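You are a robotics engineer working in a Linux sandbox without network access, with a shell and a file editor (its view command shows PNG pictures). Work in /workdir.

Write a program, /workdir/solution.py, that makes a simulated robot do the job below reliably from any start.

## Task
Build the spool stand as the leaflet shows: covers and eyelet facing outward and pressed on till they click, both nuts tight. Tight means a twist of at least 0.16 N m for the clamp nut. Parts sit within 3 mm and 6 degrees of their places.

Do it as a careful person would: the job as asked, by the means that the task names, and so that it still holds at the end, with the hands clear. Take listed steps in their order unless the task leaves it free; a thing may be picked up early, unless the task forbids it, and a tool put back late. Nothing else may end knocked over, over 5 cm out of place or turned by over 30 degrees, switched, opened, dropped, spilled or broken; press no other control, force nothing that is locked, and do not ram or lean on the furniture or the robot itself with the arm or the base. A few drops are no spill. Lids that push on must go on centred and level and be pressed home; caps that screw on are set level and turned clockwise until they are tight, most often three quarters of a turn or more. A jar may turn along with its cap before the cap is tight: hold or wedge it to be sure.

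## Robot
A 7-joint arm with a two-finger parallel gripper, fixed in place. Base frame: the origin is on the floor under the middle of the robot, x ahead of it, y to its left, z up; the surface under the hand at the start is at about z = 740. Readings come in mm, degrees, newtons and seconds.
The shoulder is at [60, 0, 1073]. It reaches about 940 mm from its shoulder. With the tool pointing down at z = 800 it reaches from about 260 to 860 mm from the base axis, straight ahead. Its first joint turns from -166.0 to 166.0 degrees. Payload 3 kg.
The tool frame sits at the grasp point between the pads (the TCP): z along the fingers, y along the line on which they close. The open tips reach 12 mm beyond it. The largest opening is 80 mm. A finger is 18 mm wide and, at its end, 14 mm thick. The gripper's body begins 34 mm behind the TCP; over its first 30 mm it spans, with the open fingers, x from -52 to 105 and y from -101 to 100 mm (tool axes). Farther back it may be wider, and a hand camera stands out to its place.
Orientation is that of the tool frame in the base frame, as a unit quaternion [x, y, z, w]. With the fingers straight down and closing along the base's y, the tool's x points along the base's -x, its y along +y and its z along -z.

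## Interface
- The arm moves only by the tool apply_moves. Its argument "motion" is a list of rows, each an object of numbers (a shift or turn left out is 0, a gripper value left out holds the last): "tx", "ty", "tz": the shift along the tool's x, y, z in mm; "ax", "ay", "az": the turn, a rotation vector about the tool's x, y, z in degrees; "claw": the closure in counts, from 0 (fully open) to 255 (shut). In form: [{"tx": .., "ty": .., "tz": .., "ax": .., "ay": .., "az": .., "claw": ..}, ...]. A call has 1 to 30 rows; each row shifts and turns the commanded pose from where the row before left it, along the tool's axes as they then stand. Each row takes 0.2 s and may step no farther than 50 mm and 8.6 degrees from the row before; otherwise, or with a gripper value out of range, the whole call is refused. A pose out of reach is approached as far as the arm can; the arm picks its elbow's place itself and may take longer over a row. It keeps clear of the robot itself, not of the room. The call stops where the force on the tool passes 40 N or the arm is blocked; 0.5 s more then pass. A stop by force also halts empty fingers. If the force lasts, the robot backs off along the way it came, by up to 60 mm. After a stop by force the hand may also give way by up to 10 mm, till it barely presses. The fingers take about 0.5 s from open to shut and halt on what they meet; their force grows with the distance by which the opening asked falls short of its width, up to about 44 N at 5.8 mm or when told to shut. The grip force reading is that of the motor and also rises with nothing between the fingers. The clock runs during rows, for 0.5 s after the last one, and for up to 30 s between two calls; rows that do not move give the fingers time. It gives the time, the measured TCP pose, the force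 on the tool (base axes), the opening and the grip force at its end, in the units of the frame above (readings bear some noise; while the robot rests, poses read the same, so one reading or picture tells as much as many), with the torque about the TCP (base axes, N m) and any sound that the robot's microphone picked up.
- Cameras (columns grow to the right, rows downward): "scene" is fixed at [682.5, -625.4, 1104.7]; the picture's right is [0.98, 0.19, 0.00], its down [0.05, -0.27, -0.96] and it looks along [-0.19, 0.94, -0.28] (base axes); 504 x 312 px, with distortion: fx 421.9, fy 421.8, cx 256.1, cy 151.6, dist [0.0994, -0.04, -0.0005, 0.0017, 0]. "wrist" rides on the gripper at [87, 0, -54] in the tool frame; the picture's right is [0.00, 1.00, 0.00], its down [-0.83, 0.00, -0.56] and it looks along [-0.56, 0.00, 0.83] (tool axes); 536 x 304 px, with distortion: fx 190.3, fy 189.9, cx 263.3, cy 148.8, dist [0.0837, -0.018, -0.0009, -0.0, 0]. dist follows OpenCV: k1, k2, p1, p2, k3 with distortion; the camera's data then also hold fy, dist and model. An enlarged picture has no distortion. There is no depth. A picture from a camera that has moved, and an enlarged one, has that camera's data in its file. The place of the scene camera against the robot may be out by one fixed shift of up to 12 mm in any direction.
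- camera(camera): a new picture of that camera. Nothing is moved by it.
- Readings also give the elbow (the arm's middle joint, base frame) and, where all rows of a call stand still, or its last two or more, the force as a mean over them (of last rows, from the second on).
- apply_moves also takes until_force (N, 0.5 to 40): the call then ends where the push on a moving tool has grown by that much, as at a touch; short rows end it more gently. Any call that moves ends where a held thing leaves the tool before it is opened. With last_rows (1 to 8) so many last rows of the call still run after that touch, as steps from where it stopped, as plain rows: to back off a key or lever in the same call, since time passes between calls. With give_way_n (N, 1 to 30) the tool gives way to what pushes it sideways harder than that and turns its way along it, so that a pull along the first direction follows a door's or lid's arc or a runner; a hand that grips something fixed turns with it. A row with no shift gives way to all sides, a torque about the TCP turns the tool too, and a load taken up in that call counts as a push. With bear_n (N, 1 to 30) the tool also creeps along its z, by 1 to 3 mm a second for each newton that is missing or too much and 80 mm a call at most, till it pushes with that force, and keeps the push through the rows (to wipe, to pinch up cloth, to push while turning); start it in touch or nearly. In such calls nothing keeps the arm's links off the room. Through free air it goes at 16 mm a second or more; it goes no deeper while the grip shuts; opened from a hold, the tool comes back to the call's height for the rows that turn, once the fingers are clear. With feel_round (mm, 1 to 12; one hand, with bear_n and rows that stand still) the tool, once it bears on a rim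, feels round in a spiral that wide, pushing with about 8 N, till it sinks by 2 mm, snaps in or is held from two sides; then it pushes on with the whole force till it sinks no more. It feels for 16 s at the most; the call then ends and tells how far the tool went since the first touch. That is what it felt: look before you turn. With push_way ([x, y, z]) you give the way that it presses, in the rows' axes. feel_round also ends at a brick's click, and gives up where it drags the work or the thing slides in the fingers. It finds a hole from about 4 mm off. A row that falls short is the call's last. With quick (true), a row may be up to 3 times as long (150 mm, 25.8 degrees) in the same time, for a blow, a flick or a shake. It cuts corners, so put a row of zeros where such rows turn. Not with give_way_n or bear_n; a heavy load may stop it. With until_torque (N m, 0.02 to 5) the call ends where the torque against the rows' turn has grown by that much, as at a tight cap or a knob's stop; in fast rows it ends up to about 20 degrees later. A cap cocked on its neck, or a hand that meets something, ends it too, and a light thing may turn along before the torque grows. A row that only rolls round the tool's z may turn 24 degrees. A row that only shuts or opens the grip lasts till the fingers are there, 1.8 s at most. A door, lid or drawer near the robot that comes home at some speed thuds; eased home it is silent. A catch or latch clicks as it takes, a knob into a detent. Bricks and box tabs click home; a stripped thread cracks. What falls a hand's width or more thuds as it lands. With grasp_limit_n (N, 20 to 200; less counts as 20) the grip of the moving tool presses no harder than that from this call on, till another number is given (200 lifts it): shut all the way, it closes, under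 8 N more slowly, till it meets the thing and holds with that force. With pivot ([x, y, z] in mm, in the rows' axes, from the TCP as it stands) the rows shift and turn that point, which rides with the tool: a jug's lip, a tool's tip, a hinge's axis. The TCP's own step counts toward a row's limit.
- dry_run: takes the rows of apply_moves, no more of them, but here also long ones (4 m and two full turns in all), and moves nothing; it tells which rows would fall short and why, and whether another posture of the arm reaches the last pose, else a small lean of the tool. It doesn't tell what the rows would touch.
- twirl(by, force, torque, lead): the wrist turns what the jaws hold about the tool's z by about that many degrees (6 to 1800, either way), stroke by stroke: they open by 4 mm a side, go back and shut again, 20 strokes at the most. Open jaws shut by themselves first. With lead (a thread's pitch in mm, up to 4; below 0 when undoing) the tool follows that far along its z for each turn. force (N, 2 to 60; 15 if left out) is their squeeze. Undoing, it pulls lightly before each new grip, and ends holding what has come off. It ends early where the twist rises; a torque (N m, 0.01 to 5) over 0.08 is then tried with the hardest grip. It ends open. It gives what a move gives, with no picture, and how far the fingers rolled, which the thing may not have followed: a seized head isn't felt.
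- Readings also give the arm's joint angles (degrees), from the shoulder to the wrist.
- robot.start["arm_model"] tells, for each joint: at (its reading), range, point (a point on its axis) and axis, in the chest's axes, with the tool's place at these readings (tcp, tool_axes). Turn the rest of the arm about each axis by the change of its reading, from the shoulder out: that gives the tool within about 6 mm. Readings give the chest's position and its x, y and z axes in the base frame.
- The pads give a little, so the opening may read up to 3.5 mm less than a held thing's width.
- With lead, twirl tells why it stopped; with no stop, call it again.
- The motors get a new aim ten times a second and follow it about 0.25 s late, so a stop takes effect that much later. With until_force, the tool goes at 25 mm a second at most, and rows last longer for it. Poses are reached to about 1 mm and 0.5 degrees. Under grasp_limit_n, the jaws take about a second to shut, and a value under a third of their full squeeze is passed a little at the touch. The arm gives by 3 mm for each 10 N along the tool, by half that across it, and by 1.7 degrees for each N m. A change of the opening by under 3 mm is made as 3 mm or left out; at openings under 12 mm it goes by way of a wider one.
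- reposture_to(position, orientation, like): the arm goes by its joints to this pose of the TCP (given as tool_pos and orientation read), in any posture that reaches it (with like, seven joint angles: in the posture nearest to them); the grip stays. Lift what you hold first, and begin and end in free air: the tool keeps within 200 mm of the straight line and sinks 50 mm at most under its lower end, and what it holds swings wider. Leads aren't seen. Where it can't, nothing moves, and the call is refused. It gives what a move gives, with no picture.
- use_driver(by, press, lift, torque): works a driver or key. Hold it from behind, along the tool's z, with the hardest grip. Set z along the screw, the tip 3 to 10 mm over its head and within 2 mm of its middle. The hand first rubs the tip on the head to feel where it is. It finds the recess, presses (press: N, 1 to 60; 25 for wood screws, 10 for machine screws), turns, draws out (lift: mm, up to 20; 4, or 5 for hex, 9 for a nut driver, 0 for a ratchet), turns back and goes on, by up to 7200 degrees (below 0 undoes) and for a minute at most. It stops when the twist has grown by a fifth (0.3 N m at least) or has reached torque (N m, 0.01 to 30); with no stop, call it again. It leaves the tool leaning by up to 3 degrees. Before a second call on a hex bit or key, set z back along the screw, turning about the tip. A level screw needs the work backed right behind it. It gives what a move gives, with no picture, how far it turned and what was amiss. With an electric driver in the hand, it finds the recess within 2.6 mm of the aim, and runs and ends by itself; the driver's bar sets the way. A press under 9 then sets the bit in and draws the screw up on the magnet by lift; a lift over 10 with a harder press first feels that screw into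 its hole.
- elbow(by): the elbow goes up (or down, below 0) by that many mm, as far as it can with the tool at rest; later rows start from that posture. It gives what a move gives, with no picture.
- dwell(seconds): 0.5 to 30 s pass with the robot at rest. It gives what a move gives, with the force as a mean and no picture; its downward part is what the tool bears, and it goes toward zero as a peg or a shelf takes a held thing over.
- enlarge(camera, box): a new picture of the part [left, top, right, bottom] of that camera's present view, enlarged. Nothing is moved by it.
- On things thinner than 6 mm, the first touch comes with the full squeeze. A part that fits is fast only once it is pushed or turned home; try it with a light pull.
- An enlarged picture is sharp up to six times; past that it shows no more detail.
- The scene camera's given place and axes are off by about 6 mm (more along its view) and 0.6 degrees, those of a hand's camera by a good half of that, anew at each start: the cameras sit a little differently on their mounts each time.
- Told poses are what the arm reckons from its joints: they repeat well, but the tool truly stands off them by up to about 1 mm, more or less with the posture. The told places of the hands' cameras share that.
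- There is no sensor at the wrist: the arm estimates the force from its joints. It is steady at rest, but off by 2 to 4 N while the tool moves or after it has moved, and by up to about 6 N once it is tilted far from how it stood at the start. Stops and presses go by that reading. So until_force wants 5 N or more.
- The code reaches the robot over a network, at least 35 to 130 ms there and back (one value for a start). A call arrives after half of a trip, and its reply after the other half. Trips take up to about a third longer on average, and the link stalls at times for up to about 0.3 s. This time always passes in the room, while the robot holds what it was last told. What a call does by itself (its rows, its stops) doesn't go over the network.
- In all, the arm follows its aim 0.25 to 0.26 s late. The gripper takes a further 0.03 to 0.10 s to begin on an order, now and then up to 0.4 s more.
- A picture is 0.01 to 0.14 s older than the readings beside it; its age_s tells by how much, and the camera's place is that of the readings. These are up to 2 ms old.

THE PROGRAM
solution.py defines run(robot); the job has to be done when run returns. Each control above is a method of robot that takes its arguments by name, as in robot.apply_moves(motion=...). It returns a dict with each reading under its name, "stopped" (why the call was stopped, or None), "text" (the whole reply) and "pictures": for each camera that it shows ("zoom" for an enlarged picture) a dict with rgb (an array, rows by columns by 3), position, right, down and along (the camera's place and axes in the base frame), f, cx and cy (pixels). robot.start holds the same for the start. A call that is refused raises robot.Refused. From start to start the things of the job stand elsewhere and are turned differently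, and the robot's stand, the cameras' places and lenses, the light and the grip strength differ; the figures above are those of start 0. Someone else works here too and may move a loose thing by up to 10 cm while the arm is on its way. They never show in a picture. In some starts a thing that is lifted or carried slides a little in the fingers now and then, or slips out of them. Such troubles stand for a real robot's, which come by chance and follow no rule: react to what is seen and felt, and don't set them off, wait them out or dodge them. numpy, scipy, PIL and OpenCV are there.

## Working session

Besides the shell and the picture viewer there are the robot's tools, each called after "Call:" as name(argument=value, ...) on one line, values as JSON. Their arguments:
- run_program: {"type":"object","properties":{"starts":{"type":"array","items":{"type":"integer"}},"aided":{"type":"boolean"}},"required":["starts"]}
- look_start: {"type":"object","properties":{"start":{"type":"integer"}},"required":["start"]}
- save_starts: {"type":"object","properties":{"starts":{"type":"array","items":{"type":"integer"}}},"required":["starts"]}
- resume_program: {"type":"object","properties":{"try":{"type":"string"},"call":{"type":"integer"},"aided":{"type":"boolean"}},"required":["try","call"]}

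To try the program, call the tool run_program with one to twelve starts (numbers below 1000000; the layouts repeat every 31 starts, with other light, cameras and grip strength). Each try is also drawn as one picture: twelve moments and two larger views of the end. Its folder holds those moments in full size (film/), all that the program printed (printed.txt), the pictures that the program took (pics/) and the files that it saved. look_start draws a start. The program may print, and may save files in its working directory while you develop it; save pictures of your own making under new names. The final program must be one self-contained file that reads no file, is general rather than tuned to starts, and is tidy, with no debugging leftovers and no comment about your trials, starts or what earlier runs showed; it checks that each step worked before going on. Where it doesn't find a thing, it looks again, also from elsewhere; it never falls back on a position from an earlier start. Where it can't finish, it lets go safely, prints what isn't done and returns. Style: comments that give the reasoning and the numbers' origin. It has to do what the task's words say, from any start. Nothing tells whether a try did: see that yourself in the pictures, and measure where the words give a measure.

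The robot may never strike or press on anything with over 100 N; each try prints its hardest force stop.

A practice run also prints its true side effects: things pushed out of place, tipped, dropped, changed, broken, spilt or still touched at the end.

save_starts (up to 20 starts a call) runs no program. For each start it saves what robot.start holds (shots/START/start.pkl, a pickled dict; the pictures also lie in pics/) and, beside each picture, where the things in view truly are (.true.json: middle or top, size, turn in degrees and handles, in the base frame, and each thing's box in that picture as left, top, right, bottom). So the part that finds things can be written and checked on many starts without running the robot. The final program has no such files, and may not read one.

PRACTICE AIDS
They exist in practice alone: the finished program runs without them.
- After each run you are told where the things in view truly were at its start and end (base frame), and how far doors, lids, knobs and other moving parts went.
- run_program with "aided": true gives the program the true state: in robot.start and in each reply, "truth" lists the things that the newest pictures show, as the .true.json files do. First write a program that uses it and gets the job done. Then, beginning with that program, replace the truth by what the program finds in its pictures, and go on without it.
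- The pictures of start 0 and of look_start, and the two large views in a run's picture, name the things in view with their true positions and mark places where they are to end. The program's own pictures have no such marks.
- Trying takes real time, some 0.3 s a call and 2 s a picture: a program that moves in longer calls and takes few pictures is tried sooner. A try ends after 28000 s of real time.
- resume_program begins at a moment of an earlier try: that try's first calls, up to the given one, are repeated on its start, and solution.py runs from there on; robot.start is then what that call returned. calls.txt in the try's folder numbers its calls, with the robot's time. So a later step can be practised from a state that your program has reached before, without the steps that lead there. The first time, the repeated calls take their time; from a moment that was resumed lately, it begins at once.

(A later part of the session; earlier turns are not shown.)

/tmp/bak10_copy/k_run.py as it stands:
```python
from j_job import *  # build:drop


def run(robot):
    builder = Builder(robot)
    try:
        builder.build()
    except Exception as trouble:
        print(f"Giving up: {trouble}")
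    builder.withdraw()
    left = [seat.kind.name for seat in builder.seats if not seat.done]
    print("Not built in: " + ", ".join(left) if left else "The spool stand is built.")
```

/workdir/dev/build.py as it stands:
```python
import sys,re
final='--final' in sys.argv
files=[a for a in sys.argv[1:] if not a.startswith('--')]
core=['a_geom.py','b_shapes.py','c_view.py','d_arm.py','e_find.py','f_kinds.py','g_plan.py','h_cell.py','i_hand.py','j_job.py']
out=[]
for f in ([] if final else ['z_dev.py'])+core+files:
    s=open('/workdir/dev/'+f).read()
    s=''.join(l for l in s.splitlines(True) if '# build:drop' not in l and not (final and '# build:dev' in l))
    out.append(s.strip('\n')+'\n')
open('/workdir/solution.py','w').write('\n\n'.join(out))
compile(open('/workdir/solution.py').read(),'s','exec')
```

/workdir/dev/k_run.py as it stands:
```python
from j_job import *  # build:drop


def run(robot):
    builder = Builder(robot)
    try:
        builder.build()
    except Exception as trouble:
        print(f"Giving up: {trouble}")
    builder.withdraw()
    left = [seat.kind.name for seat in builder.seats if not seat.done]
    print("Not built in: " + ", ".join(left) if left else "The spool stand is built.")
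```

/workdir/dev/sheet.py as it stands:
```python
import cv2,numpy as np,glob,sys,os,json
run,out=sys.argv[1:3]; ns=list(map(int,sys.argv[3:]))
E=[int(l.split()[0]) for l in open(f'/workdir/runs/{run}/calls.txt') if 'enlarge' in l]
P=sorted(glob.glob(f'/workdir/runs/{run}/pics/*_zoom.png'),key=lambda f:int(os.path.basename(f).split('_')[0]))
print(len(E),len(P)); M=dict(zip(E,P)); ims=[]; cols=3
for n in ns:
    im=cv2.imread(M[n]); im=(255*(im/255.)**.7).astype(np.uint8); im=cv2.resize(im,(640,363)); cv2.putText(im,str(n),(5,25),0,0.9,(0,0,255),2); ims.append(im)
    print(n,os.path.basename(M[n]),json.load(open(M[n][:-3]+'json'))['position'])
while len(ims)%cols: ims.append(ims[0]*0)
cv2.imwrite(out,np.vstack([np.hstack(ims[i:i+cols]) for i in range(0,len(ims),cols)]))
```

```bash
cd /workdir; grep -E "STEP|SETBACK|left|eased|squeeze|confirm|base|host" $(ls -d runs/0* | tail -1)/log.txt | cut -c1-160
```

```text
994 #630 STEP 6 cover 7
998 #633 base 0.69 [-0.9 -0.43 0.35] [-0.06 -0.02 -0.26] 740.35
998 #633 host 0.52 [0.48 -0.6 0.32] [3.5 -0.1 0]
1003 #636 squeeze 25.5 25.3 0.2 [-1.3 0 -0.1] 0
1004 #637 squeeze 22.0 23.1 2.3 [-0.7 -2.6 -0.4] 0
1010 #638 squeeze 18.5 22.7 13.5 [1.8 -2.2 -0.4] 0
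1016 #639 squeeze 0 22.4 32.2 [2 -2.2 -0.3] 0
1020 #642 SETBACK Setback('the cover has dropped off its pins')
1021 #643 STEP 6 cover 51
1232 #782 base 0.71 [0.1 0.44 0.06] [0.1 0.12 0.19] 740.41
1232 #782 host 0.67 [-0.24 0.05 -1.16] [1.2 0.1 0]
1232 #783 confirm bearing 0.86 [0.2 -0.2 2.3] [2.1 -0.2 0]
1232 #784 confirm bearing 0.87 [-0.1 0.3 1.6] [0.7 0 0]
1259 #806 base 0.64 [0.2 -0.36 -0.21] [0.03 -0.05 0.01] 740.2
1259 #806 host 0.59 [-0.11 0.25 0.02] [1.1 0.1 -0.2]
1276 #821 left 2.97 4.8 felt -0.7 seen 2.0 gap 2.9
1281 #828 eased [-0.2 2.7] [2.1 -1.4 1.3]
1291 #834 base 0.62 [-0.32 -0.21 0.2] [-0.11 -0.08 -0.21] 740.4
1291 #834 host 0.75 [-0.07 0.22 0.24] [0.6 0.2 -0.2]
1296 #837 squeeze 25.5 25.7 0.1 [-0.5 0 -1] 0
1297 #838 squeeze 22.0 21.8 0.1 [-0.3 0 -0.9] 0
1298 #839 squeeze 18.5 19.8 3.9 [1.1 -0.4 -1.3] 0
1303 #840 squeeze 0 18.5 33.2 [-0.7 0.5 -1.1] 1
1312 #846 base 0.74 [0.21 0.67 0.03] [0.16 0.19 0.24] 740.43
1312 #846 host 0.89 [-0.36 -0.08 0.66] [2.3 0.3 -0.2]
1312 #847 confirm cover 0.84 [-0.1 0 0.2] [-0.5 -0.1 0.2]
1313 #848 STEP 7 cover 460
1319 #850 base 0.76 [0.93 -0.25 -0.1] [-0.16 -0.32 0.07] 740.33
1319 #850 host 0.66 [-0.09 -0.17 1.47] [2.5 0.1 0]
1319 #851 confirm bearing 0.96 [0.1 -0.2 0.4] [0 -0.1 0]
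1319 #852 confirm bearing 0.92 [-0.5 -0.1 0.4] [0.3 0.4 0]
1347 #869 base 0.72 [-0.03 0.14 -0.13] [-0.02 0.14 0.07] 740.21
1347 #869 host 0.54 [-0.18 0.16 0.26] [1.7 0.2 -0.2]
1364 #884 left 1.7 5.2 felt 2.1 seen 3.0 gap 2.3
1369 #891 eased [0.7 2.2] [-3.5 0.6 3.9]
1379 #897 base 0.49 [-0.97 -0.9 0.1] [0.06 0.04 -0.05] 740.31
1379 #897 host 0.69 [-0.46 -0.06 -0.39] [2.2 -0.3 -0.2]
1384 #900 squeeze 25.5 25.7 0.1 [-0.8 -0.1 -0.6] 1
1385 #901 squeeze 22.0 21.8 0.1 [-0.8 -0.2 -0.5] 1
1386 #902 squeeze 18.5 19.8 3.3 [-1.2 0.3 -0.3] 1
1392 #903 squeeze 0 18.3 32.3 [-0.5 0 -1.3] 2
1401 #909 base 0.7 [1.19 0.52 0.07] [-0.16 -0.18 -0.03] 740.38
1401 #909 host 0.85 [0.43 0.32 0.26] [2.3 -0.2 -0.1]
1401 #910 confirm cover 0.81 [-0.1 0.1 0.3] [-0.7 -0.1 0.2]
1402 #911 STEP 8 bar 591
```

```bash
cd /workdir/dev; python3 build.py --final k_run.py; python3 lint.py; cp ../solution.py final_d.py; grep -nE "LOG|SHOW|KEEP|TRACE|MARK|NOTE|open\(|pickle|truth" ../solution.py; diff final_c.py final_d.py; ls ../runs | grep -E "start(33[4-9]|34[0-4]|354|358)$"
```

```text
undefined []
unused global []
unused attr set()
lines 2622 longest [110, 110, 109, 109, 109, 108, 108, 108, 108, 108, 108, 107]
2483,2484c2483,2490
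<                 back = height * np.radians(np.clip(max(felt, seen) - 1, 0, 9))
<                 arm.settle(shifted(arm.pose, -back * way), 0.4)
---
>                 goal, lean = arm.pose, max(felt, seen) - 1
>                 if seat.kind.name == "cover":
>                     # By its two pins it holds the rail at its own lean, and may have lifted it.
>                     # So both are turned upright together, about the rail's foot, and set down.
>                     foot = apply(seat.host.part.pose, 5 * Y)
>                     goal = shifted(turned(goal, turn(across, PLAY), foot), -0.5 * Z)
>                     lean = max(felt, seen) - PLAY
>                 arm.settle(shifted(goal, -height * np.radians(np.clip(lean, 0, 9)) * way), 0.4)
2555,2556c2561,2569
<         if arm.clicks == clicks and squeezed > thick + 0.6:
<             raise Setback(f"the {seat.kind.name} didn't click")
---
>         if arm.clicks > clicks or squeezed < thick + 0.6:
>             return
>         if seat.kind.name == "cover" and squeezed > thick + 2.3:
>             # Off its pins it drops onto the plate, and the jaws have set it against the socket's wall.
>             part, seat.part = seat.part, None
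>             part.pose, part.seat = self.home(seat.host) @ pose(p=18.5 * Z), None
>             raise Setback("the cover has dropped off its pins")
>         self.confirm([seat])
>         raise Setback(f"the {seat.kind.name} didn't click")
051_start336
```

Call:
run_program(starts=[334,335,337,338,339,340,341,342,343,344,354,358])

```text
start 334: the program ran to its end; ended at 2136 s after 2194 calls; force stops 0; side effects: none; picture: runs/061_start334/film.png
truly, at the start (base frame, mm): spool stand base middle [620.0, 295.0, 767.0], turned 45.0 degrees; roller rail middle [495.0, 595.0, 754.0], turned 134.0 degrees; roller bearing middle [424.0, 360.0, 755.0], turned -46.0 degrees; roller bearing middle [386.0, 400.0, 755.0], turned -46.0 degrees; roller rail middle [872.0, 176.0, 757.0], turned 54.0 degrees; roller bearing middle [691.0, 106.0, 755.0], turned -41.0 degrees; roller bearing middle [732.0, 70.0, 755.0], turned -41.0 degrees; clamp bar middle [718.0, 0.0, 758.0], turned -41.0 degrees; filament guide middle [292.0, 387.0, 753.0], turned 117.0 degrees; rail cover middle [412.0, 474.0, 760.0], turned -46.0 degrees; clamp nut middle [398.0, 601.0, 754.0], turned 0.0 degrees; rail cover middle [805.0, 100.0, 760.0], turned -41.0 degrees; clamp nut middle [836.0, -23.0, 754.0], turned -16.0 degrees; guide eyelet middle [333.0, 276.0, 748.0], turned 135.0 degrees
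truly, at the end (base frame, mm): spool stand base middle [620.0, 295.0, 767.0], turned 45.0 degrees; roller rail middle [598.0, 273.0, 772.0], turned -45.0 degrees; roller bearing middle [686.0, 133.0, 759.0], turned 19.0 degrees; roller rail middle [642.0, 317.0, 772.0], turned 135.0 degrees; roller bearing middle [626.0, 242.0, 781.0], turned -47.0 degrees; clamp bar middle [720.0, -1.0, 758.0], turned -41.0 degrees; filament guide middle [294.0, 389.0, 753.0], turned 117.0 degrees; rail cover middle [413.0, 475.0, 760.0], turned -46.0 degrees; clamp nut middle [398.0, 603.0, 754.0], turned 0.0 degrees; rail cover middle [806.0, 99.0, 760.0], turned -41.0 degrees; clamp nut middle [838.0, -24.0, 754.0], turned -16.0 degrees; guide eyelet middle [333.0, 276.0, 748.0], turned 135.0 degrees; stand clamp board middle [794.0, 84.0, 748.0], turned -40.0 degrees; spool stand leaflet middle [823.0, 509.0, 873.0], turned -48.0 degrees
Setback at 396 s, with the rail next: stopped in row 2: the held thing left the tool; the commanded pose is now the measured one
Setback at 856 s, with the bearing next: the bearing didn't go in
Setback at 904 s, with the bearing next: the rail isn't in its place
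Setback at 909 s, with the rail next: the rail isn't in its seat
Setback at 1298 s, with the bearing next: the bearing didn't go in
Setback at 1513 s, with the bearing next: no way to take the bearing
Setback at 1616 s, with the bearing next: no way to take the bearing
Setback at 1691 s, with the bearing next: the fingers missed the bearing
Setback at 1809 s, with the bearing next: no way to take the bearing
Setback at 1911 s, with the bearing next: the fingers missed the bearing
Setback at 2008 s, with the bearing next: the bearing didn't go in
Setback at 2087 s, with the bearing next: the bearing didn't go in
Giving up: the bearing didn't go in
Not built in: bearing, bearing, cover, cover, bar, nut, nut, guide, eyelet

start 335: the program ran to its end; ended at 3230 s after 1915 calls; force stops 0; side effects: none; picture: runs/061_start335/film.png
truly, at the start (base frame, mm): spool stand base middle [477.0, 305.0, 767.0], turned 110.0 degrees; roller rail middle [353.0, 576.0, 757.0], turned -42.0 degrees; roller bearing middle [321.0, 406.0, 755.0], turned -42.0 degrees; roller bearing middle [281.0, 443.0, 755.0], turned -42.0 degrees; roller rail middle [784.0, 188.0, 757.0], turned 178.0 degrees; roller bearing middle [571.0, 154.0, 755.0], turned -45.0 degrees; roller bearing middle [610.0, 115.0, 755.0], turned -45.0 degrees; clamp bar middle [591.0, 47.0, 758.0], turned -45.0 degrees; filament guide middle [212.0, 376.0, 753.0], turned 143.0 degrees; rail cover middle [301.0, 519.0, 760.0], turned -42.0 degrees; clamp nut middle [244.0, 472.0, 754.0], turned -100.0 degrees; rail cover middle [685.0, 140.0, 760.0], turned -45.0 degrees; clamp nut middle [611.0, 218.0, 754.0], turned -12.0 degrees; guide eyelet middle [149.0, 443.0, 756.0], turned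 28.0 degrees; stand clamp board middle [670.0, 126.0, 748.0], turned -45.0 degrees
truly, at the end (base frame, mm): spool stand base middle [478.0, 303.0, 767.0], turned 110.0 degrees; roller rail middle [468.0, 333.0, 772.0], turned -160.0 degrees; roller bearing middle [428.0, 320.0, 782.0], turned 20.0 degrees; roller bearing middle [449.0, 259.0, 782.0], turned -70.0 degrees; roller rail middle [488.0, 274.0, 772.0], turned 20.0 degrees; roller bearing middle [507.0, 348.0, 782.0], turned -162.0 degrees; roller bearing middle [528.0, 287.0, 782.0], turned -160.0 degrees; clamp bar middle [479.0, 303.0, 778.0], turned 110.0 degrees; filament guide middle [555.0, 331.0, 777.0], turned 110.0 degrees; rail cover middle [465.0, 341.0, 778.0], turned -160.0 degrees; clamp nut middle [501.0, 239.0, 789.0], turned 98.0 degrees; rail cover middle [491.0, 266.0, 778.0], turned 20.0 degrees; clamp nut middle [455.0, 367.0, 789.0], turned -83.0 degrees; guide eyelet middle [561.0, 333.0, 793.0], turned 110.0 degrees; spool stand leaflet middle [702.0, 565.0, 873.0], turned -31.0 degrees; stand clamp board middle [669.0, 125.0, 748.0], turned -45.0 degrees
Setback at 526 s, with the bearing next: the bearing isn't in its seat
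Setback at 850 s, with the bearing next: the bearing has slid in the fingers
Setback at 979 s, with the bearing next: the bearing didn't go in
Setback at 984 s, with the bearing next: the bearing has slid in the fingers
Setback at 1021 s, with the bearing next: the bearing has slid in the fingers
Setback at 1105 s, with the bearing next: the rail isn't in its place
Setback at 1157 s, with the rail next: the rail isn't in its seat
The spool stand is built.

start 337: the program ran to its end; ended at 2291 s after 1451 calls; force stops 0; side effects: none; picture: runs/061_start337/film.png
truly, at the start (base frame, mm): spool stand base middle [586.0, 280.0, 767.0], turned -28.0 degrees; roller rail middle [508.0, 624.0, 755.0], turned 31.0 degrees; roller bearing middle [427.0, 391.0, 755.0], turned -46.0 degrees; roller bearing middle [389.0, 431.0, 755.0], turned -46.0 degrees; roller rail middle [873.0, 180.0, 757.0], turned 45.0 degrees; roller bearing middle [697.0, 98.0, 755.0], turned -39.0 degrees; roller bearing middle [740.0, 63.0, 755.0], turned -39.0 degrees; clamp bar middle [728.0, -7.0, 758.0], turned -39.0 degrees; filament guide middle [316.0, 417.0, 753.0], turned 44.0 degrees; rail cover middle [415.0, 505.0, 760.0], turned -46.0 degrees; clamp nut middle [363.0, 328.0, 754.0], turned 42.0 degrees; rail cover middle [812.0, 95.0, 760.0], turned -39.0 degrees; clamp nut middle [725.0, 143.0, 754.0], turned -99.0 degrees; guide eyelet middle [329.0, 357.0, 756.0], turned 151.0 degrees
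truly, at the end (base frame, mm): spool stand base middle [586.0, 280.0, 767.0], turned -28.0 degrees; roller rail middle [559.0, 295.0, 772.0], turned -118.0 degrees; roller bearing middle [538.0, 258.0, 782.0], turned -120.0 degrees; roller bearing middle [578.0, 332.0, 782.0], turned 152.0 degrees; roller rail middle [614.0, 265.0, 772.0], turned 62.0 degrees; roller bearing middle [635.0, 301.0, 782.0], turned 62.0 degrees; roller bearing middle [595.0, 227.0, 782.0], turned 62.0 degrees; clamp bar middle [587.0, 280.0, 778.0], turned 151.0 degrees; filament guide middle [547.0, 207.0, 777.0], turned -29.0 degrees; rail cover middle [551.0, 299.0, 778.0], turned -118.0 degrees; clamp nut middle [526.0, 312.0, 789.0], turned 57.0 degrees; rail cover middle [621.0, 260.0, 778.0], turned 62.0 degrees; clamp nut middle [646.0, 247.0, 789.0], turned 124.0 degrees; guide eyelet middle [544.0, 202.0, 793.0], turned -29.0 degrees; stand clamp board middle [797.0, 79.0, 748.0], turned -39.0 degrees; stand rail board middle [403.0, 490.0, 748.0], turned -46.0 degrees
Setback at 1104 s, with the bar next: the bar has slid in the fingers
The spool stand is built.

start 338: the program ran to its end; ended at 2328 s after 1412 calls; force stops 0; side effects: none; picture: runs/061_start338/film.png
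truly, at the start (base frame, mm): spool stand base middle [574.0, 276.0, 767.0], turned -45.0 degrees; roller rail middle [499.0, 598.0, 756.0], turned -138.0 degrees; roller bearing middle [426.0, 364.0, 755.0], turned -48.0 degrees; roller bearing middle [389.0, 404.0, 755.0], turned -48.0 degrees; roller rail middle [841.0, 129.0, 757.0], turned -47.0 degrees; roller bearing middle [672.0, 94.0, 755.0], turned -47.0 degrees; roller bearing middle [710.0, 54.0, 755.0], turned -47.0 degrees; clamp bar middle [689.0, -14.0, 758.0], turned -47.0 degrees; filament guide middle [315.0, 393.0, 753.0], turned 42.0 degrees; rail cover middle [417.0, 477.0, 760.0], turned -48.0 degrees; clamp nut middle [347.0, 427.0, 754.0], turned 117.0 degrees; rail cover middle [785.0, 76.0, 760.0], turned -47.0 degrees; clamp nut middle [905.0, 64.0, 754.0], turned -141.0 degrees; guide eyelet middle [349.0, 336.0, 756.0], turned -50.0 degrees; teal t-shirt middle [247.0, 709.0, 784.0], its own corners (two of the hem, then the upper outer ends) [[319.0, 648.0, 743.0], [226.0, 703.0, 742.0], [395.0, 743.0, 752.0], [253.0, 618.0, 741.0]], the middle of its top edge [191.0, 810.0, 745.0], 12% lying open; stand rail board middle [402.0, 464.0, 748.0], turned -48.0 degrees
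truly, at the end (base frame, mm): spool stand base middle [573.0, 276.0, 767.0], turned -45.0 degrees; roller rail middle [550.0, 298.0, 772.0], turned -134.0 degrees; roller bearing middle [566.0, 223.0, 782.0], turned 45.0 degrees; roller bearing middle [520.0, 269.0, 782.0], turned 136.0 degrees; roller rail middle [595.0, 254.0, 772.0], turned 45.0 degrees; roller bearing middle [625.0, 283.0, 782.0], turned 46.0 degrees; roller bearing middle [579.0, 329.0, 782.0], turned -134.0 degrees; clamp bar middle [572.0, 276.0, 778.0], turned 135.0 degrees; filament guide middle [514.0, 218.0, 777.0], turned -45.0 degrees; rail cover middle [544.0, 304.0, 778.0], turned -134.0 degrees; clamp nut middle [524.0, 324.0, 789.0], turned -34.0 degrees; rail cover middle [601.0, 248.0, 778.0], turned 45.0 degrees; clamp nut middle [621.0, 228.0, 789.0], turned 51.0 degrees; guide eyelet middle [510.0, 213.0, 793.0], turned -45.0 degrees; stand rail board middle [403.0, 464.0, 748.0], turned -48.0 degrees; stand clamp board middle [770.0, 63.0, 748.0], turned -47.0 degrees
Setback at 760 s, with the bearing next: stopped in row 10: the held thing left the tool; the commanded pose is now the measured one
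Setback at 1051 s, with the cover next: stopped in row 3: the force on the tool changed by as much as was asked; the commanded pose now lies on the row's line, as far along as the tool got
The spool stand is built.

start 339: the program ran to its end; ended at 2347 s after 1323 calls; force stops 0; side effects: none; picture: runs/061_start339/film.png
truly, at the start (base frame, mm): spool stand base middle [523.0, 345.0, 767.0], turned -35.0 degrees; roller rail middle [448.0, 699.0, 753.0], turned -101.0 degrees; roller bearing middle [356.0, 443.0, 755.0], turned -44.0 degrees; roller bearing middle [316.0, 481.0, 755.0], turned -44.0 degrees; roller rail middle [818.0, 234.0, 757.0], turned 118.0 degrees; roller bearing middle [606.0, 172.0, 755.0], turned -41.0 degrees; roller bearing middle [647.0, 136.0, 755.0], turned -41.0 degrees; clamp bar middle [632.0, 66.0, 758.0], turned -41.0 degrees; filament guide middle [302.0, 373.0, 753.0], turned 92.0 degrees; rail cover middle [339.0, 556.0, 760.0], turned -44.0 degrees; clamp nut middle [175.0, 497.0, 754.0], turned -174.0 degrees; rail cover middle [720.0, 166.0, 760.0], turned -41.0 degrees; clamp nut middle [794.0, 95.0, 754.0], turned -14.0 degrees; guide eyelet middle [331.0, 419.0, 756.0], turned 35.0 degrees; stand rail board middle [325.0, 542.0, 748.0], turned -44.0 degrees
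truly, at the end (base frame, mm): spool stand base middle [522.0, 344.0, 767.0], turned -35.0 degrees; roller rail middle [497.0, 362.0, 772.0], turned -125.0 degrees; roller bearing middle [471.0, 328.0, 782.0], turned 145.0 degrees; roller bearing middle [520.0, 397.0, 782.0], turned 57.0 degrees; roller rail middle [547.0, 326.0, 772.0], turned 55.0 degrees; roller bearing middle [573.0, 359.0, 782.0], turned -35.0 degrees; roller bearing middle [524.0, 290.0, 782.0], turned -35.0 degrees; clamp bar middle [522.0, 343.0, 778.0], turned -35.0 degrees; filament guide middle [475.0, 276.0, 777.0], turned -35.0 degrees; rail cover middle [489.0, 367.0, 778.0], turned -125.0 degrees; clamp nut middle [466.0, 383.0, 789.0], turned 12.0 degrees; rail cover middle [555.0, 320.0, 778.0], turned 55.0 degrees; clamp nut middle [578.0, 304.0, 789.0], turned 10.0 degrees; guide eyelet middle [471.0, 272.0, 793.0], turned 145.0 degrees; stand clamp board middle [706.0, 150.0, 748.0], turned -41.0 degrees; stand rail board middle [325.0, 542.0, 748.0], turned -44.0 degrees
The spool stand is built.

start 340: the program ran to its end; ended at 2355 s after 1426 calls; force stops 0; side effects: none; picture: runs/061_start340/film.png
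truly, at the start (base frame, mm): spool stand base middle [662.0, 274.0, 767.0], turned -36.0 degrees; roller rail middle [522.0, 555.0, 758.0], turned 166.0 degrees; roller bearing middle [465.0, 331.0, 755.0], turned -45.0 degrees; roller bearing middle [426.0, 370.0, 755.0], turned -45.0 degrees; roller rail middle [939.0, 143.0, 755.0], turned 179.0 degrees; roller bearing middle [704.0, 77.0, 755.0], turned -45.0 degrees; roller bearing middle [743.0, 38.0, 755.0], turned -45.0 degrees; clamp bar middle [723.0, -31.0, 758.0], turned -45.0 degrees; filament guide middle [353.0, 355.0, 753.0], turned 45.0 degrees; rail cover middle [451.0, 444.0, 760.0], turned -45.0 degrees; clamp nut middle [402.0, 426.0, 754.0], turned 159.0 degrees; rail cover middle [817.0, 62.0, 760.0], turned -45.0 degrees; clamp nut middle [775.0, 199.0, 754.0], turned -156.0 degrees; guide eyelet middle [405.0, 259.0, 756.0], turned 131.0 degrees; stand rail board middle [437.0, 430.0, 748.0], turned -45.0 degrees
truly, at the end (base frame, mm): spool stand base middle [661.0, 274.0, 767.0], turned -36.0 degrees; roller rail middle [636.0, 292.0, 772.0], turned -126.0 degrees; roller bearing middle [610.0, 259.0, 782.0], turned -128.0 degrees; roller bearing middle [660.0, 326.0, 782.0], turned -128.0 degrees; roller rail middle [686.0, 255.0, 772.0], turned 54.0 degrees; roller bearing middle [712.0, 288.0, 782.0], turned -126.0 degrees; roller bearing middle [662.0, 221.0, 782.0], turned -126.0 degrees; clamp bar middle [661.0, 274.0, 778.0], turned -36.0 degrees; filament guide middle [612.0, 207.0, 777.0], turned -36.0 degrees; rail cover middle [629.0, 297.0, 778.0], turned -126.0 degrees; clamp nut middle [606.0, 314.0, 789.0], turned -107.0 degrees; rail cover middle [693.0, 250.0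, 778.0], turned 54.0 degrees; clamp nut middle [716.0, 234.0, 789.0], turned 147.0 degrees; guide eyelet middle [609.0, 202.0, 793.0], turned -36.0 degrees; stand clamp board middle [803.0, 49.0, 748.0], turned -45.0 degrees; stand rail board middle [436.0, 430.0, 748.0], turned -45.0 degrees
Setback at 2183 s, with the eyelet next: stopped in row 2: the force on the tool changed by as much as was asked; the commanded pose now lies on the row's line, as far along as the tool got
The spool stand is built.

start 341: the program ran to its end; ended at 5161 s after 3076 calls; force stops 0; side effects: none; picture: runs/061_start341/film.png
truly, at the start (base frame, mm): spool stand base middle [524.0, 289.0, 767.0], turned -55.0 degrees; roller rail middle [425.0, 604.0, 756.0], turned 61.0 degrees; roller bearing middle [363.0, 364.0, 755.0], turned -46.0 degrees; roller bearing middle [325.0, 404.0, 755.0], turned -46.0 degrees; roller rail middle [833.0, 216.0, 754.0], turned -130.0 degrees; roller bearing middle [598.0, 108.0, 755.0], turned -38.0 degrees; roller bearing middle [642.0, 74.0, 755.0], turned -38.0 degrees; clamp bar middle [631.0, 3.0, 758.0], turned -38.0 degrees; filament guide middle [251.0, 391.0, 753.0], turned 44.0 degrees; rail cover middle [351.0, 477.0, 760.0], turned -46.0 degrees; clamp nut middle [429.0, 408.0, 754.0], turned -157.0 degrees; rail cover middle [712.0, 108.0, 760.0], turned -38.0 degrees; clamp nut middle [770.0, 17.0, 754.0], turned 28.0 degrees; guide eyelet middle [283.0, 343.0, 756.0], turned 71.0 degrees; stand rail board middle [337.0, 463.0, 748.0], turned -46.0 degrees; teal t-shirt middle [176.0, 709.0, 784.0], its own corners (two of the hem, then the upper outer ends) [[248.0, 648.0, 743.0], [155.0,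 703.0, 742.0], [324.0, 743.0, 752.0], [183.0, 618.0, 741.0]], the middle of its top edge [121.0, 810.0, 745.0], 12% lying open
truly, at the end (base frame, mm): spool stand base middle [524.0, 289.0, 767.0], turned -55.0 degrees; roller rail middle [542.0, 264.0, 772.0], turned 35.0 degrees; roller bearing middle [363.0, 364.0, 755.0], turned -46.0 degrees; roller bearing middle [325.0, 404.0, 755.0], turned -46.0 degrees; roller rail middle [704.0, 222.0, 757.0], turned -168.0 degrees; roller bearing middle [598.0, 108.0, 755.0], turned -38.0 degrees; roller bearing middle [642.0, 74.0, 755.0], turned -38.0 degrees; clamp bar middle [632.0, 3.0, 758.0], turned -38.0 degrees; filament guide middle [251.0, 391.0, 753.0], turned 44.0 degrees; rail cover middle [351.0, 477.0, 760.0], turned -46.0 degrees; clamp nut middle [429.0, 408.0, 754.0], turned -157.0 degrees; rail cover middle [713.0, 108.0, 760.0], turned -38.0 degrees; clamp nut middle [770.0, 17.0, 754.0], turned 28.0 degrees; guide eyelet middle [283.0, 343.0, 756.0], turned 71.0 degrees; stand clamp board middle [700.0, 92.0, 748.0], turned -38.0 degrees; spool stand leaflet middle [720.0, 512.0, 873.0], turned -41.0 degrees
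Setback at 189 s, with the rail next: stopped in row 1: the force on the tool changed by as much as was asked; the commanded pose now lies on the row's line, as far along as the tool got
Setback at 840 s, with the rail next: no good hold on the rail
Setback at 1311 s, with the rail next: no good hold on the rail
Setback at 1782 s, with the rail next: no good hold on the rail
Setback at 2263 s, with the rail next: no good hold on the rail
Setback at 2750 s, with the rail next: no good hold on the rail
Setback at 3236 s, with the rail next: no good hold on the rail
Setback at 3724 s, with the rail next: no good hold on the rail
Setback at 4209 s, with the rail next: no good hold on the rail
Setback at 4689 s, with the rail next: no good hold on the rail
Setback at 5159 s, with the rail next: no good hold on the rail
Giving up: no good hold on the rail
Not built in: rail, bearing, bearing, bearing, bearing, cover, cover, bar, nut, nut, guide, eyelet

start 342: the program ran to its end; ended at 2356 s after 1379 calls; force stops 0; side effects: none; picture: runs/061_start342/film.png
truly, at the start (base frame, mm): spool stand base middle [532.0, 293.0, 767.0], turned 54.0 degrees; roller rail middle [428.0, 590.0, 756.0], turned 61.0 degrees; roller bearing middle [354.0, 367.0, 755.0], turned -45.0 degrees; roller bearing middle [315.0, 406.0, 755.0], turned -45.0 degrees; roller rail middle [801.0, 153.0, 757.0], turned -12.0 degrees; roller bearing middle [613.0, 116.0, 755.0], turned -47.0 degrees; roller bearing middle [651.0, 76.0, 755.0], turned -47.0 degrees; clamp bar middle [630.0, 8.0, 758.0], turned -47.0 degrees; filament guide middle [241.0, 395.0, 753.0], turned 88.0 degrees; rail cover middle [341.0, 480.0, 760.0], turned -45.0 degrees; clamp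 nut middle [162.0, 440.0, 754.0], turned 7.0 degrees; rail cover middle [726.0, 98.0, 760.0], turned -47.0 degrees; clamp nut middle [708.0, 3.0, 754.0], turned 103.0 degrees; guide eyelet middle [340.0, 326.0, 756.0], turned 12.0 degrees; stand rail board middle [326.0, 466.0, 748.0], turned -45.0 degrees; teal t-shirt middle [176.0, 709.0, 784.0], its own corners (two of the hem, then the upper outer ends) [[248.0, 648.0, 743.0], [155.0, 703.0, 742.0], [324.0, 743.0, 752.0], [183.0, 618.0, 741.0]], the middle of its top edge [121.0, 810.0, 745.0], 12% lying open
truly, at the end (base frame, mm): spool stand base middle [531.0, 293.0, 767.0], turned 54.0 degrees; roller rail middle [550.0, 318.0, 772.0], turned 144.0 degrees; roller bearing middle [517.0, 344.0, 782.0], turned 142.0 degrees; roller bearing middle [478.0, 291.0, 782.0], turned -38.0 degrees; roller rail middle [512.0, 268.0, 772.0], turned -36.0 degrees; roller bearing middle [584.0, 294.0, 782.0], turned -36.0 degrees; roller bearing middle [546.0, 242.0, 782.0], turned -38.0 degrees; clamp bar middle [532.0, 293.0, 778.0], turned -126.0 degrees; filament guide middle [597.0, 244.0, 777.0], turned 54.0 degrees; rail cover middle [555.0, 325.0, 778.0], turned 144.0 degrees; clamp nut middle [491.0, 238.0, 789.0], turned -50.0 degrees; rail cover middle [507.0, 260.0, 778.0], turned -36.0 degrees; clamp nut middle [571.0, 347.0, 789.0], turned -75.0 degrees; guide eyelet middle [602.0, 241.0, 793.0], turned -126.0 degrees; stand clamp board middle [711.0, 85.0, 748.0], turned -47.0 degrees; spool stand leaflet middle [742.0, 518.0, 873.0], turned -39.0 degrees
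Setback at 180 s, with the rail next: stopped in row 2: the force on the tool changed by as much as was asked; the commanded pose now lies on the row's line, as far along as the tool got
The spool stand is built.

start 343: the program ran to its end; ended at 2413 s after 1418 calls; force stops 0; side effects: none; picture: runs/061_start343/film.png
truly, at the start (base frame, mm): spool stand base middle [548.0, 478.0, 767.0], turned -39.0 degrees; roller rail middle [424.0, 712.0, 757.0], turned 129.0 degrees; roller bearing middle [394.0, 544.0, 755.0], turned -46.0 degrees; roller bearing middle [356.0, 584.0, 755.0], turned -46.0 degrees; roller rail middle [846.0, 352.0, 757.0], turned -71.0 degrees; roller bearing middle [644.0, 330.0, 755.0], turned -58.0 degrees; roller bearing middle [673.0, 283.0, 755.0], turned -58.0 degrees; clamp bar middle [639.0, 221.0, 758.0], turned -58.0 degrees; filament guide middle [264.0, 575.0, 753.0], turned 161.0 degrees; rail cover middle [383.0, 657.0, 760.0], turned -46.0 degrees; clamp nut middle [374.0, 783.0, 754.0], turned -118.0 degrees; rail cover middle [752.0, 291.0, 760.0], turned -58.0 degrees; clamp nut middle [797.0, 185.0, 754.0], turned -140.0 degrees; guide eyelet middle [328.0, 606.0, 756.0], turned 39.0 degrees; stand clamp board middle [734.0, 280.0, 748.0], turned -58.0 degrees; stand rail board middle [368.0, 643.0, 748.0], turned -46.0 degrees
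truly, at the end (base frame, mm): spool stand base middle [547.0, 478.0, 767.0], turned -39.0 degrees; roller rail middle [571.0, 459.0, 772.0], turned 51.0 degrees; roller bearing middle [546.0, 425.0, 782.0], turned -128.0 degrees; roller bearing middle [496.0, 466.0, 782.0], turned 51.0 degrees; roller rail middle [523.0, 498.0, 772.0], turned -129.0 degrees; roller bearing middle [598.0, 491.0, 782.0], turned -127.0 degrees; roller bearing middle [549.0, 531.0, 782.0], turned 140.0 degrees; clamp bar middle [547.0, 478.0, 778.0], turned 141.0 degrees; filament guide middle [496.0, 414.0, 777.0], turned -39.0 degrees; rail cover middle [516.0, 503.0, 778.0], turned -129.0 degrees; clamp nut middle [494.0, 521.0, 789.0], turned 117.0 degrees; rail cover middle [578.0, 453.0, 778.0], turned 51.0 degrees; clamp nut middle [600.0, 436.0, 789.0], turned 171.0 degrees; guide eyelet middle [492.0, 410.0, 793.0], turned 141.0 degrees; stand rail board middle [368.0, 643.0, 748.0], turned -46.0 degrees; stand clamp board middle [734.0, 280.0, 748.0], turned -58.0 degrees
The spool stand is built.

start 344: the program ran to its end; ended at 2162 s after 1308 calls; force stops 0; side effects: none; picture: runs/061_start344/film.png
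truly, at the start (base frame, mm): spool stand base middle [539.0, 340.0, 767.0], turned 131.0 degrees; roller rail middle [471.0, 696.0, 749.0], turned -126.0 degrees; roller bearing middle [374.0, 450.0, 755.0], turned -35.0 degrees; roller bearing middle [329.0, 481.0, 755.0], turned -35.0 degrees; roller rail middle [837.0, 242.0, 754.0], turned 75.0 degrees; roller bearing middle [597.0, 155.0, 755.0], turned -45.0 degrees; roller bearing middle [636.0, 116.0, 755.0], turned -45.0 degrees; clamp bar middle [616.0, 47.0, 758.0], turned -45.0 degrees; filament guide middle [277.0, 425.0, 753.0], turned -80.0 degrees; rail cover middle [341.0, 559.0, 760.0], turned -35.0 degrees; clamp nut middle [309.0, 523.0, 754.0], turned -77.0 degrees; rail cover middle [710.0, 141.0, 760.0], turned -45.0 degrees; clamp nut middle [736.0, 46.0, 754.0], turned -7.0 degrees; guide eyelet middle [409.0, 504.0, 756.0], turned 100.0 degrees; stand rail board middle [330.0, 542.0, 748.0], turned -35.0 degrees; teal t-shirt middle [176.0, 779.0, 784.0], its own corners (two of the hem, then the upper outer ends) [[248.0, 719.0, 743.0], [155.0, 773.0, 742.0], [324.0, 814.0, 752.0], [182.0, 688.0, 741.0]], the middle of its top edge [120.0, 880.0, 745.0], 12% lying open
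truly, at the end (base frame, mm): spool stand base middle [538.0, 340.0, 767.0], turned 131.0 degrees; roller rail middle [558.0, 317.0, 772.0], turned 41.0 degrees; roller bearing middle [485.0, 337.0, 782.0], turned 42.0 degrees; roller bearing middle [528.0, 288.0, 782.0], turned -49.0 degrees; roller rail middle [517.0, 364.0, 772.0], turned -139.0 degrees; roller bearing middle [548.0, 393.0, 782.0], turned -48.0 degrees; roller bearing middle [591.0, 344.0, 782.0], turned -48.0 degrees; clamp bar middle [538.0, 341.0, 778.0], turned 131.0 degrees; filament guide middle [599.0, 394.0, 777.0], turned 131.0 degrees; rail cover middle [512.0, 371.0, 778.0], turned -139.0 degrees; clamp nut middle [493.0, 391.0, 789.0], turned 112.0 degrees; rail cover middle [564.0, 310.0, 778.0], turned 41.0 degrees; clamp nut middle [583.0, 289.0, 789.0], turned -148.0 degrees; guide eyelet middle [604.0, 398.0, 793.0], turned -49.0 degrees; spool stand leaflet middle [741.0, 559.0, 873.0], turned -49.0 degrees; stand clamp board middle [695.0, 126.0, 748.0], turned -45.0 degrees
The spool stand is built.

start 354: the program ran to its end; ended at 1558 s after 1008 calls; force stops 0; side effects: none; picture: runs/061_start354/film.png
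truly, at the start (base frame, mm): spool stand base middle [596.0, 391.0, 767.0], turned -46.0 degrees; roller rail middle [474.0, 638.0, 757.0], turned -175.0 degrees; roller bearing middle [430.0, 437.0, 755.0], turned -45.0 degrees; roller bearing middle [391.0, 476.0, 755.0], turned -45.0 degrees; roller rail middle [861.0, 229.0, 757.0], turned -70.0 degrees; roller bearing middle [656.0, 171.0, 755.0], turned -49.0 degrees; roller bearing middle [692.0, 130.0, 755.0], turned -49.0 degrees; clamp bar middle [668.0, 63.0, 758.0], turned -49.0 degrees; filament guide middle [346.0, 435.0, 753.0], turned -22.0 degrees; rail cover middle [416.0, 550.0, 760.0], turned -45.0 degrees; clamp nut middle [257.0, 472.0, 754.0], turned -138.0 degrees; rail cover middle [768.0, 149.0, 760.0], turned -49.0 degrees; clamp nut middle [776.0, 10.0, 754.0], turned -2.0 degrees; guide eyelet middle [586.0, 542.0, 756.0], turned -139.0 degrees; stand rail board middle [402.0, 536.0, 748.0], turned -45.0 degrees; stand clamp board middle [752.0, 136.0, 748.0], turned -49.0 degrees
truly, at the end (base frame, mm): spool stand base middle [595.0, 392.0, 767.0], turned -46.0 degrees; roller rail middle [574.0, 415.0, 772.0], turned -136.0 degrees; roller bearing middle [648.0, 398.0, 781.0], turned 40.0 degrees; roller bearing middle [532.0, 398.0, 758.0], turned 105.0 degrees; roller rail middle [617.0, 370.0, 772.0], turned 44.0 degrees; roller bearing middle [587.0, 340.0, 781.0], turned 47.0 degrees; roller bearing middle [599.0, 449.0, 781.0], turned -140.0 degrees; clamp bar middle [667.0, 63.0, 758.0], turned -49.0 degrees; filament guide middle [346.0, 435.0, 753.0], turned -22.0 degrees; rail cover middle [551.0, 431.0, 752.0], turned -136.0 degrees; clamp nut middle [257.0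, 472.0, 754.0], turned -138.0 degrees; rail cover middle [623.0, 363.0, 778.0], turned 44.0 degrees; clamp nut middle [776.0, 10.0, 754.0], turned -3.0 degrees; guide eyelet middle [586.0, 542.0, 756.0], turned -139.0 degrees; stand rail board middle [402.0, 536.0, 748.0], turned -45.0 degrees; spool stand leaflet middle [783.0, 542.0, 873.0], turned -44.0 degrees
Setback at 1136 s, with the cover next: the cover has fallen off
Setback at 1156 s, with the cover next: no way to take the cover
Setback at 1194 s, with the cover next: no way to take the cover
Setback at 1228 s, with the cover next: no way to take the cover
Setback at 1267 s, with the cover next: no way to take the cover
Setback at 1301 s, with the cover next: no way to take the cover
Setback at 1364 s, with the cover next: no way to take the cover
Setback at 1413 s, with the cover next: no way to take the cover
Setback at 1470 s, with the cover next: no way to take the cover
Setback at 1534 s, with the cover next: no way to take the cover
Giving up: no way to take the cover
Not built in: cover, bar, nut, nut, guide, eyelet

start 358: the program ran to its end; ended at 2167 s after 2269 calls; force stops 0; side effects: none; picture: runs/061_start358/film.png
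truly, at the start (base frame, mm): spool stand base middle [547.0, 373.0, 767.0], turned -35.0 degrees; roller rail middle [421.0, 664.0, 757.0], turned 146.0 degrees; roller bearing middle [383.0, 465.0, 755.0], turned -45.0 degrees; roller bearing middle [344.0, 504.0, 755.0], turned -45.0 degrees; roller rail middle [835.0, 262.0, 757.0], turned -144.0 degrees; roller bearing middle [638.0, 231.0, 755.0], turned -47.0 degrees; roller bearing middle [676.0, 191.0, 755.0], turned -47.0 degrees; clamp bar middle [654.0, 123.0, 758.0], turned -47.0 degrees; filament guide middle [307.0, 473.0, 753.0], turned 41.0 degrees; rail cover middle [369.0, 578.0, 760.0], turned -45.0 degrees; clamp nut middle [434.0, 512.0, 754.0], turned -3.0 degrees; rail cover middle [751.0, 213.0, 760.0], turned -47.0 degrees; clamp nut middle [560.0, 190.0, 754.0], turned -146.0 degrees; guide eyelet middle [501.0, 527.0, 756.0], turned 16.0 degrees; stand rail board middle [355.0, 564.0, 748.0], turned -45.0 degrees
truly, at the end (base frame, mm): spool stand base middle [544.0, 375.0, 767.0], turned -35.0 degrees; roller rail middle [518.0, 394.0, 772.0], turned -125.0 degrees; roller bearing middle [454.0, 496.0, 759.0], turned 45.0 degrees; roller bearing middle [344.0, 504.0, 755.0], turned -45.0 degrees; roller rail middle [569.0, 357.0, 772.0], turned 56.0 degrees; roller bearing middle [595.0, 391.0, 782.0], turned -36.0 degrees; roller bearing middle [546.0, 322.0, 782.0], turned -30.0 degrees; clamp bar middle [654.0, 123.0, 758.0], turned -47.0 degrees; filament guide middle [307.0, 473.0, 753.0], turned 41.0 degrees; rail cover middle [369.0, 578.0, 760.0], turned -45.0 degrees; clamp nut middle [434.0, 512.0, 754.0], turned -3.0 degrees; rail cover middle [751.0, 213.0, 760.0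], turned -47.0 degrees; clamp nut middle [561.0, 190.0, 754.0], turned -146.0 degrees; guide eyelet middle [501.0, 527.0, 756.0], turned 16.0 degrees; stand rail board middle [355.0, 564.0, 748.0], turned -45.0 degrees; spool stand leaflet middle [731.0, 612.0, 873.0], turned -39.0 degrees
Setback at 648 s, with the bearing next: the rail isn't in its place
Setback at 652 s, with the bearing next: the rail isn't in its place
Setback at 656 s, with the bearing next: the rail isn't in its place
Setback at 661 s, with the rail next: the rail isn't in its seat
Setback at 701 s, with the rail next: the rail has slid in the fingers
Setback at 740 s, with the rail next: stopped in row 4: the held thing left the tool; the commanded pose is now the measured one
Setback at 943 s, with the bearing next: the fingers missed the bearing
Setback at 958 s, with the bearing next: the fingers missed the bearing
Setback at 1031 s, with the bearing next: no way to take the bearing
Setback at 1263 s, with the bearing next: the bearing didn't go in
Setback at 1342 s, with the bearing next: the bearing didn't go in
Setback at 1491 s, with the bearing next: the fingers missed the bearing
Setback at 1606 s, with the bearing next: the bearing has slid in the fingers
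Setback at 1729 s, with the bearing next: the bearing didn't go in
Setback at 1805 s, with the bearing next: the bearing didn't go in
Setback at 2120 s, with the bearing next: the bearing didn't go in
Giving up: the bearing didn't go in
Not built in: bearing, bearing, bearing, bearing, cover, cover, bar, nut, nut, guide, eyelet
```

```bash
cd /workdir; E(){ grep enlarge runs/061_start$1/calls.txt | awk -v a=$2 -v b=$3 '$2>=a && $2<=b{printf "%s(%s) ",$1,$2}'; echo; }; echo 358; E 358 600 705; echo 334; E 334 800 915; echo 335; E 335 1080 1160; echo 354; E 354 1085 1160; echo 341; E 341 840 960
L(){ grep enlarge runs/061_start$1/calls.txt | awk -v a=$2 -v b=$3 '$2>=a && $2<=b{printf "%s ",$1}'; }
python3 dev/sheet.py 061_start358 /tmp/a.png $(L 358 640 662) >/dev/null; python3 dev/sheet.py 061_start354 /tmp/b.png $(L 354 1085 1140) > /dev/null;  python3 dev/sheet.py 061_start341 /tmp/c.png $(L 341 840 1000) > /dev/null; python3 dev/sheet.py 061_start334 /tmp/d.png $(L 334 800 910) > /dev/null
```

```text
358
356(608.2) 357(608.3) 379(636.0) 391(648.5) 393(650.3) 394(650.5) 396(652.3) 398(654.2) 399(654.4) 401(656.2) 403(658.1) 404(658.3) 406(660.8) 407(661.0) 409(666.5) 411(668.0) 412(668.1) 413(668.4) 414(668.4) 415(668.5) 416(668.6) 417(671.0) 418(671.3) 419(671.5) 420(671.8) 421(672.7) 422(672.9) 425(676.6) 427(681.2) 429(686.8) 440(701.0) 
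334
488(810.4) 500(822.6) 512(835.9) 519(844.0) 531(856.0) 535(861.1) 536(861.4) 560(891.0) 572(904.4) 574(906.5) 575(906.7) 577(909.4) 578(909.7) 580(912.1) 582(914.0) 583(914.1) 584(914.3) 585(914.4) 586(914.6) 587(914.8) 
335
719(1091.9) 730(1104.9) 731(1105.5) 763(1154.0) 764(1154.3) 766(1157.1) 767(1157.3) 
354
729(1108.4) 741(1122.8) 753(1138.8) 754(1138.9) 755(1139.0) 756(1139.1) 757(1139.2) 758(1140.1) 759(1143.4) 761(1147.6) 762(1147.7) 763(1147.8) 764(1147.8) 765(1147.9) 766(1148.8) 767(1150.8) 769(1155.7) 770(1155.8) 771(1155.9) 772(1156.0) 773(1156.1) 774(1157.0) 
341
480(853.7) 491(865.0) 504(894.5) 515(906.0) 528(934.0) 539(945.3) 
```

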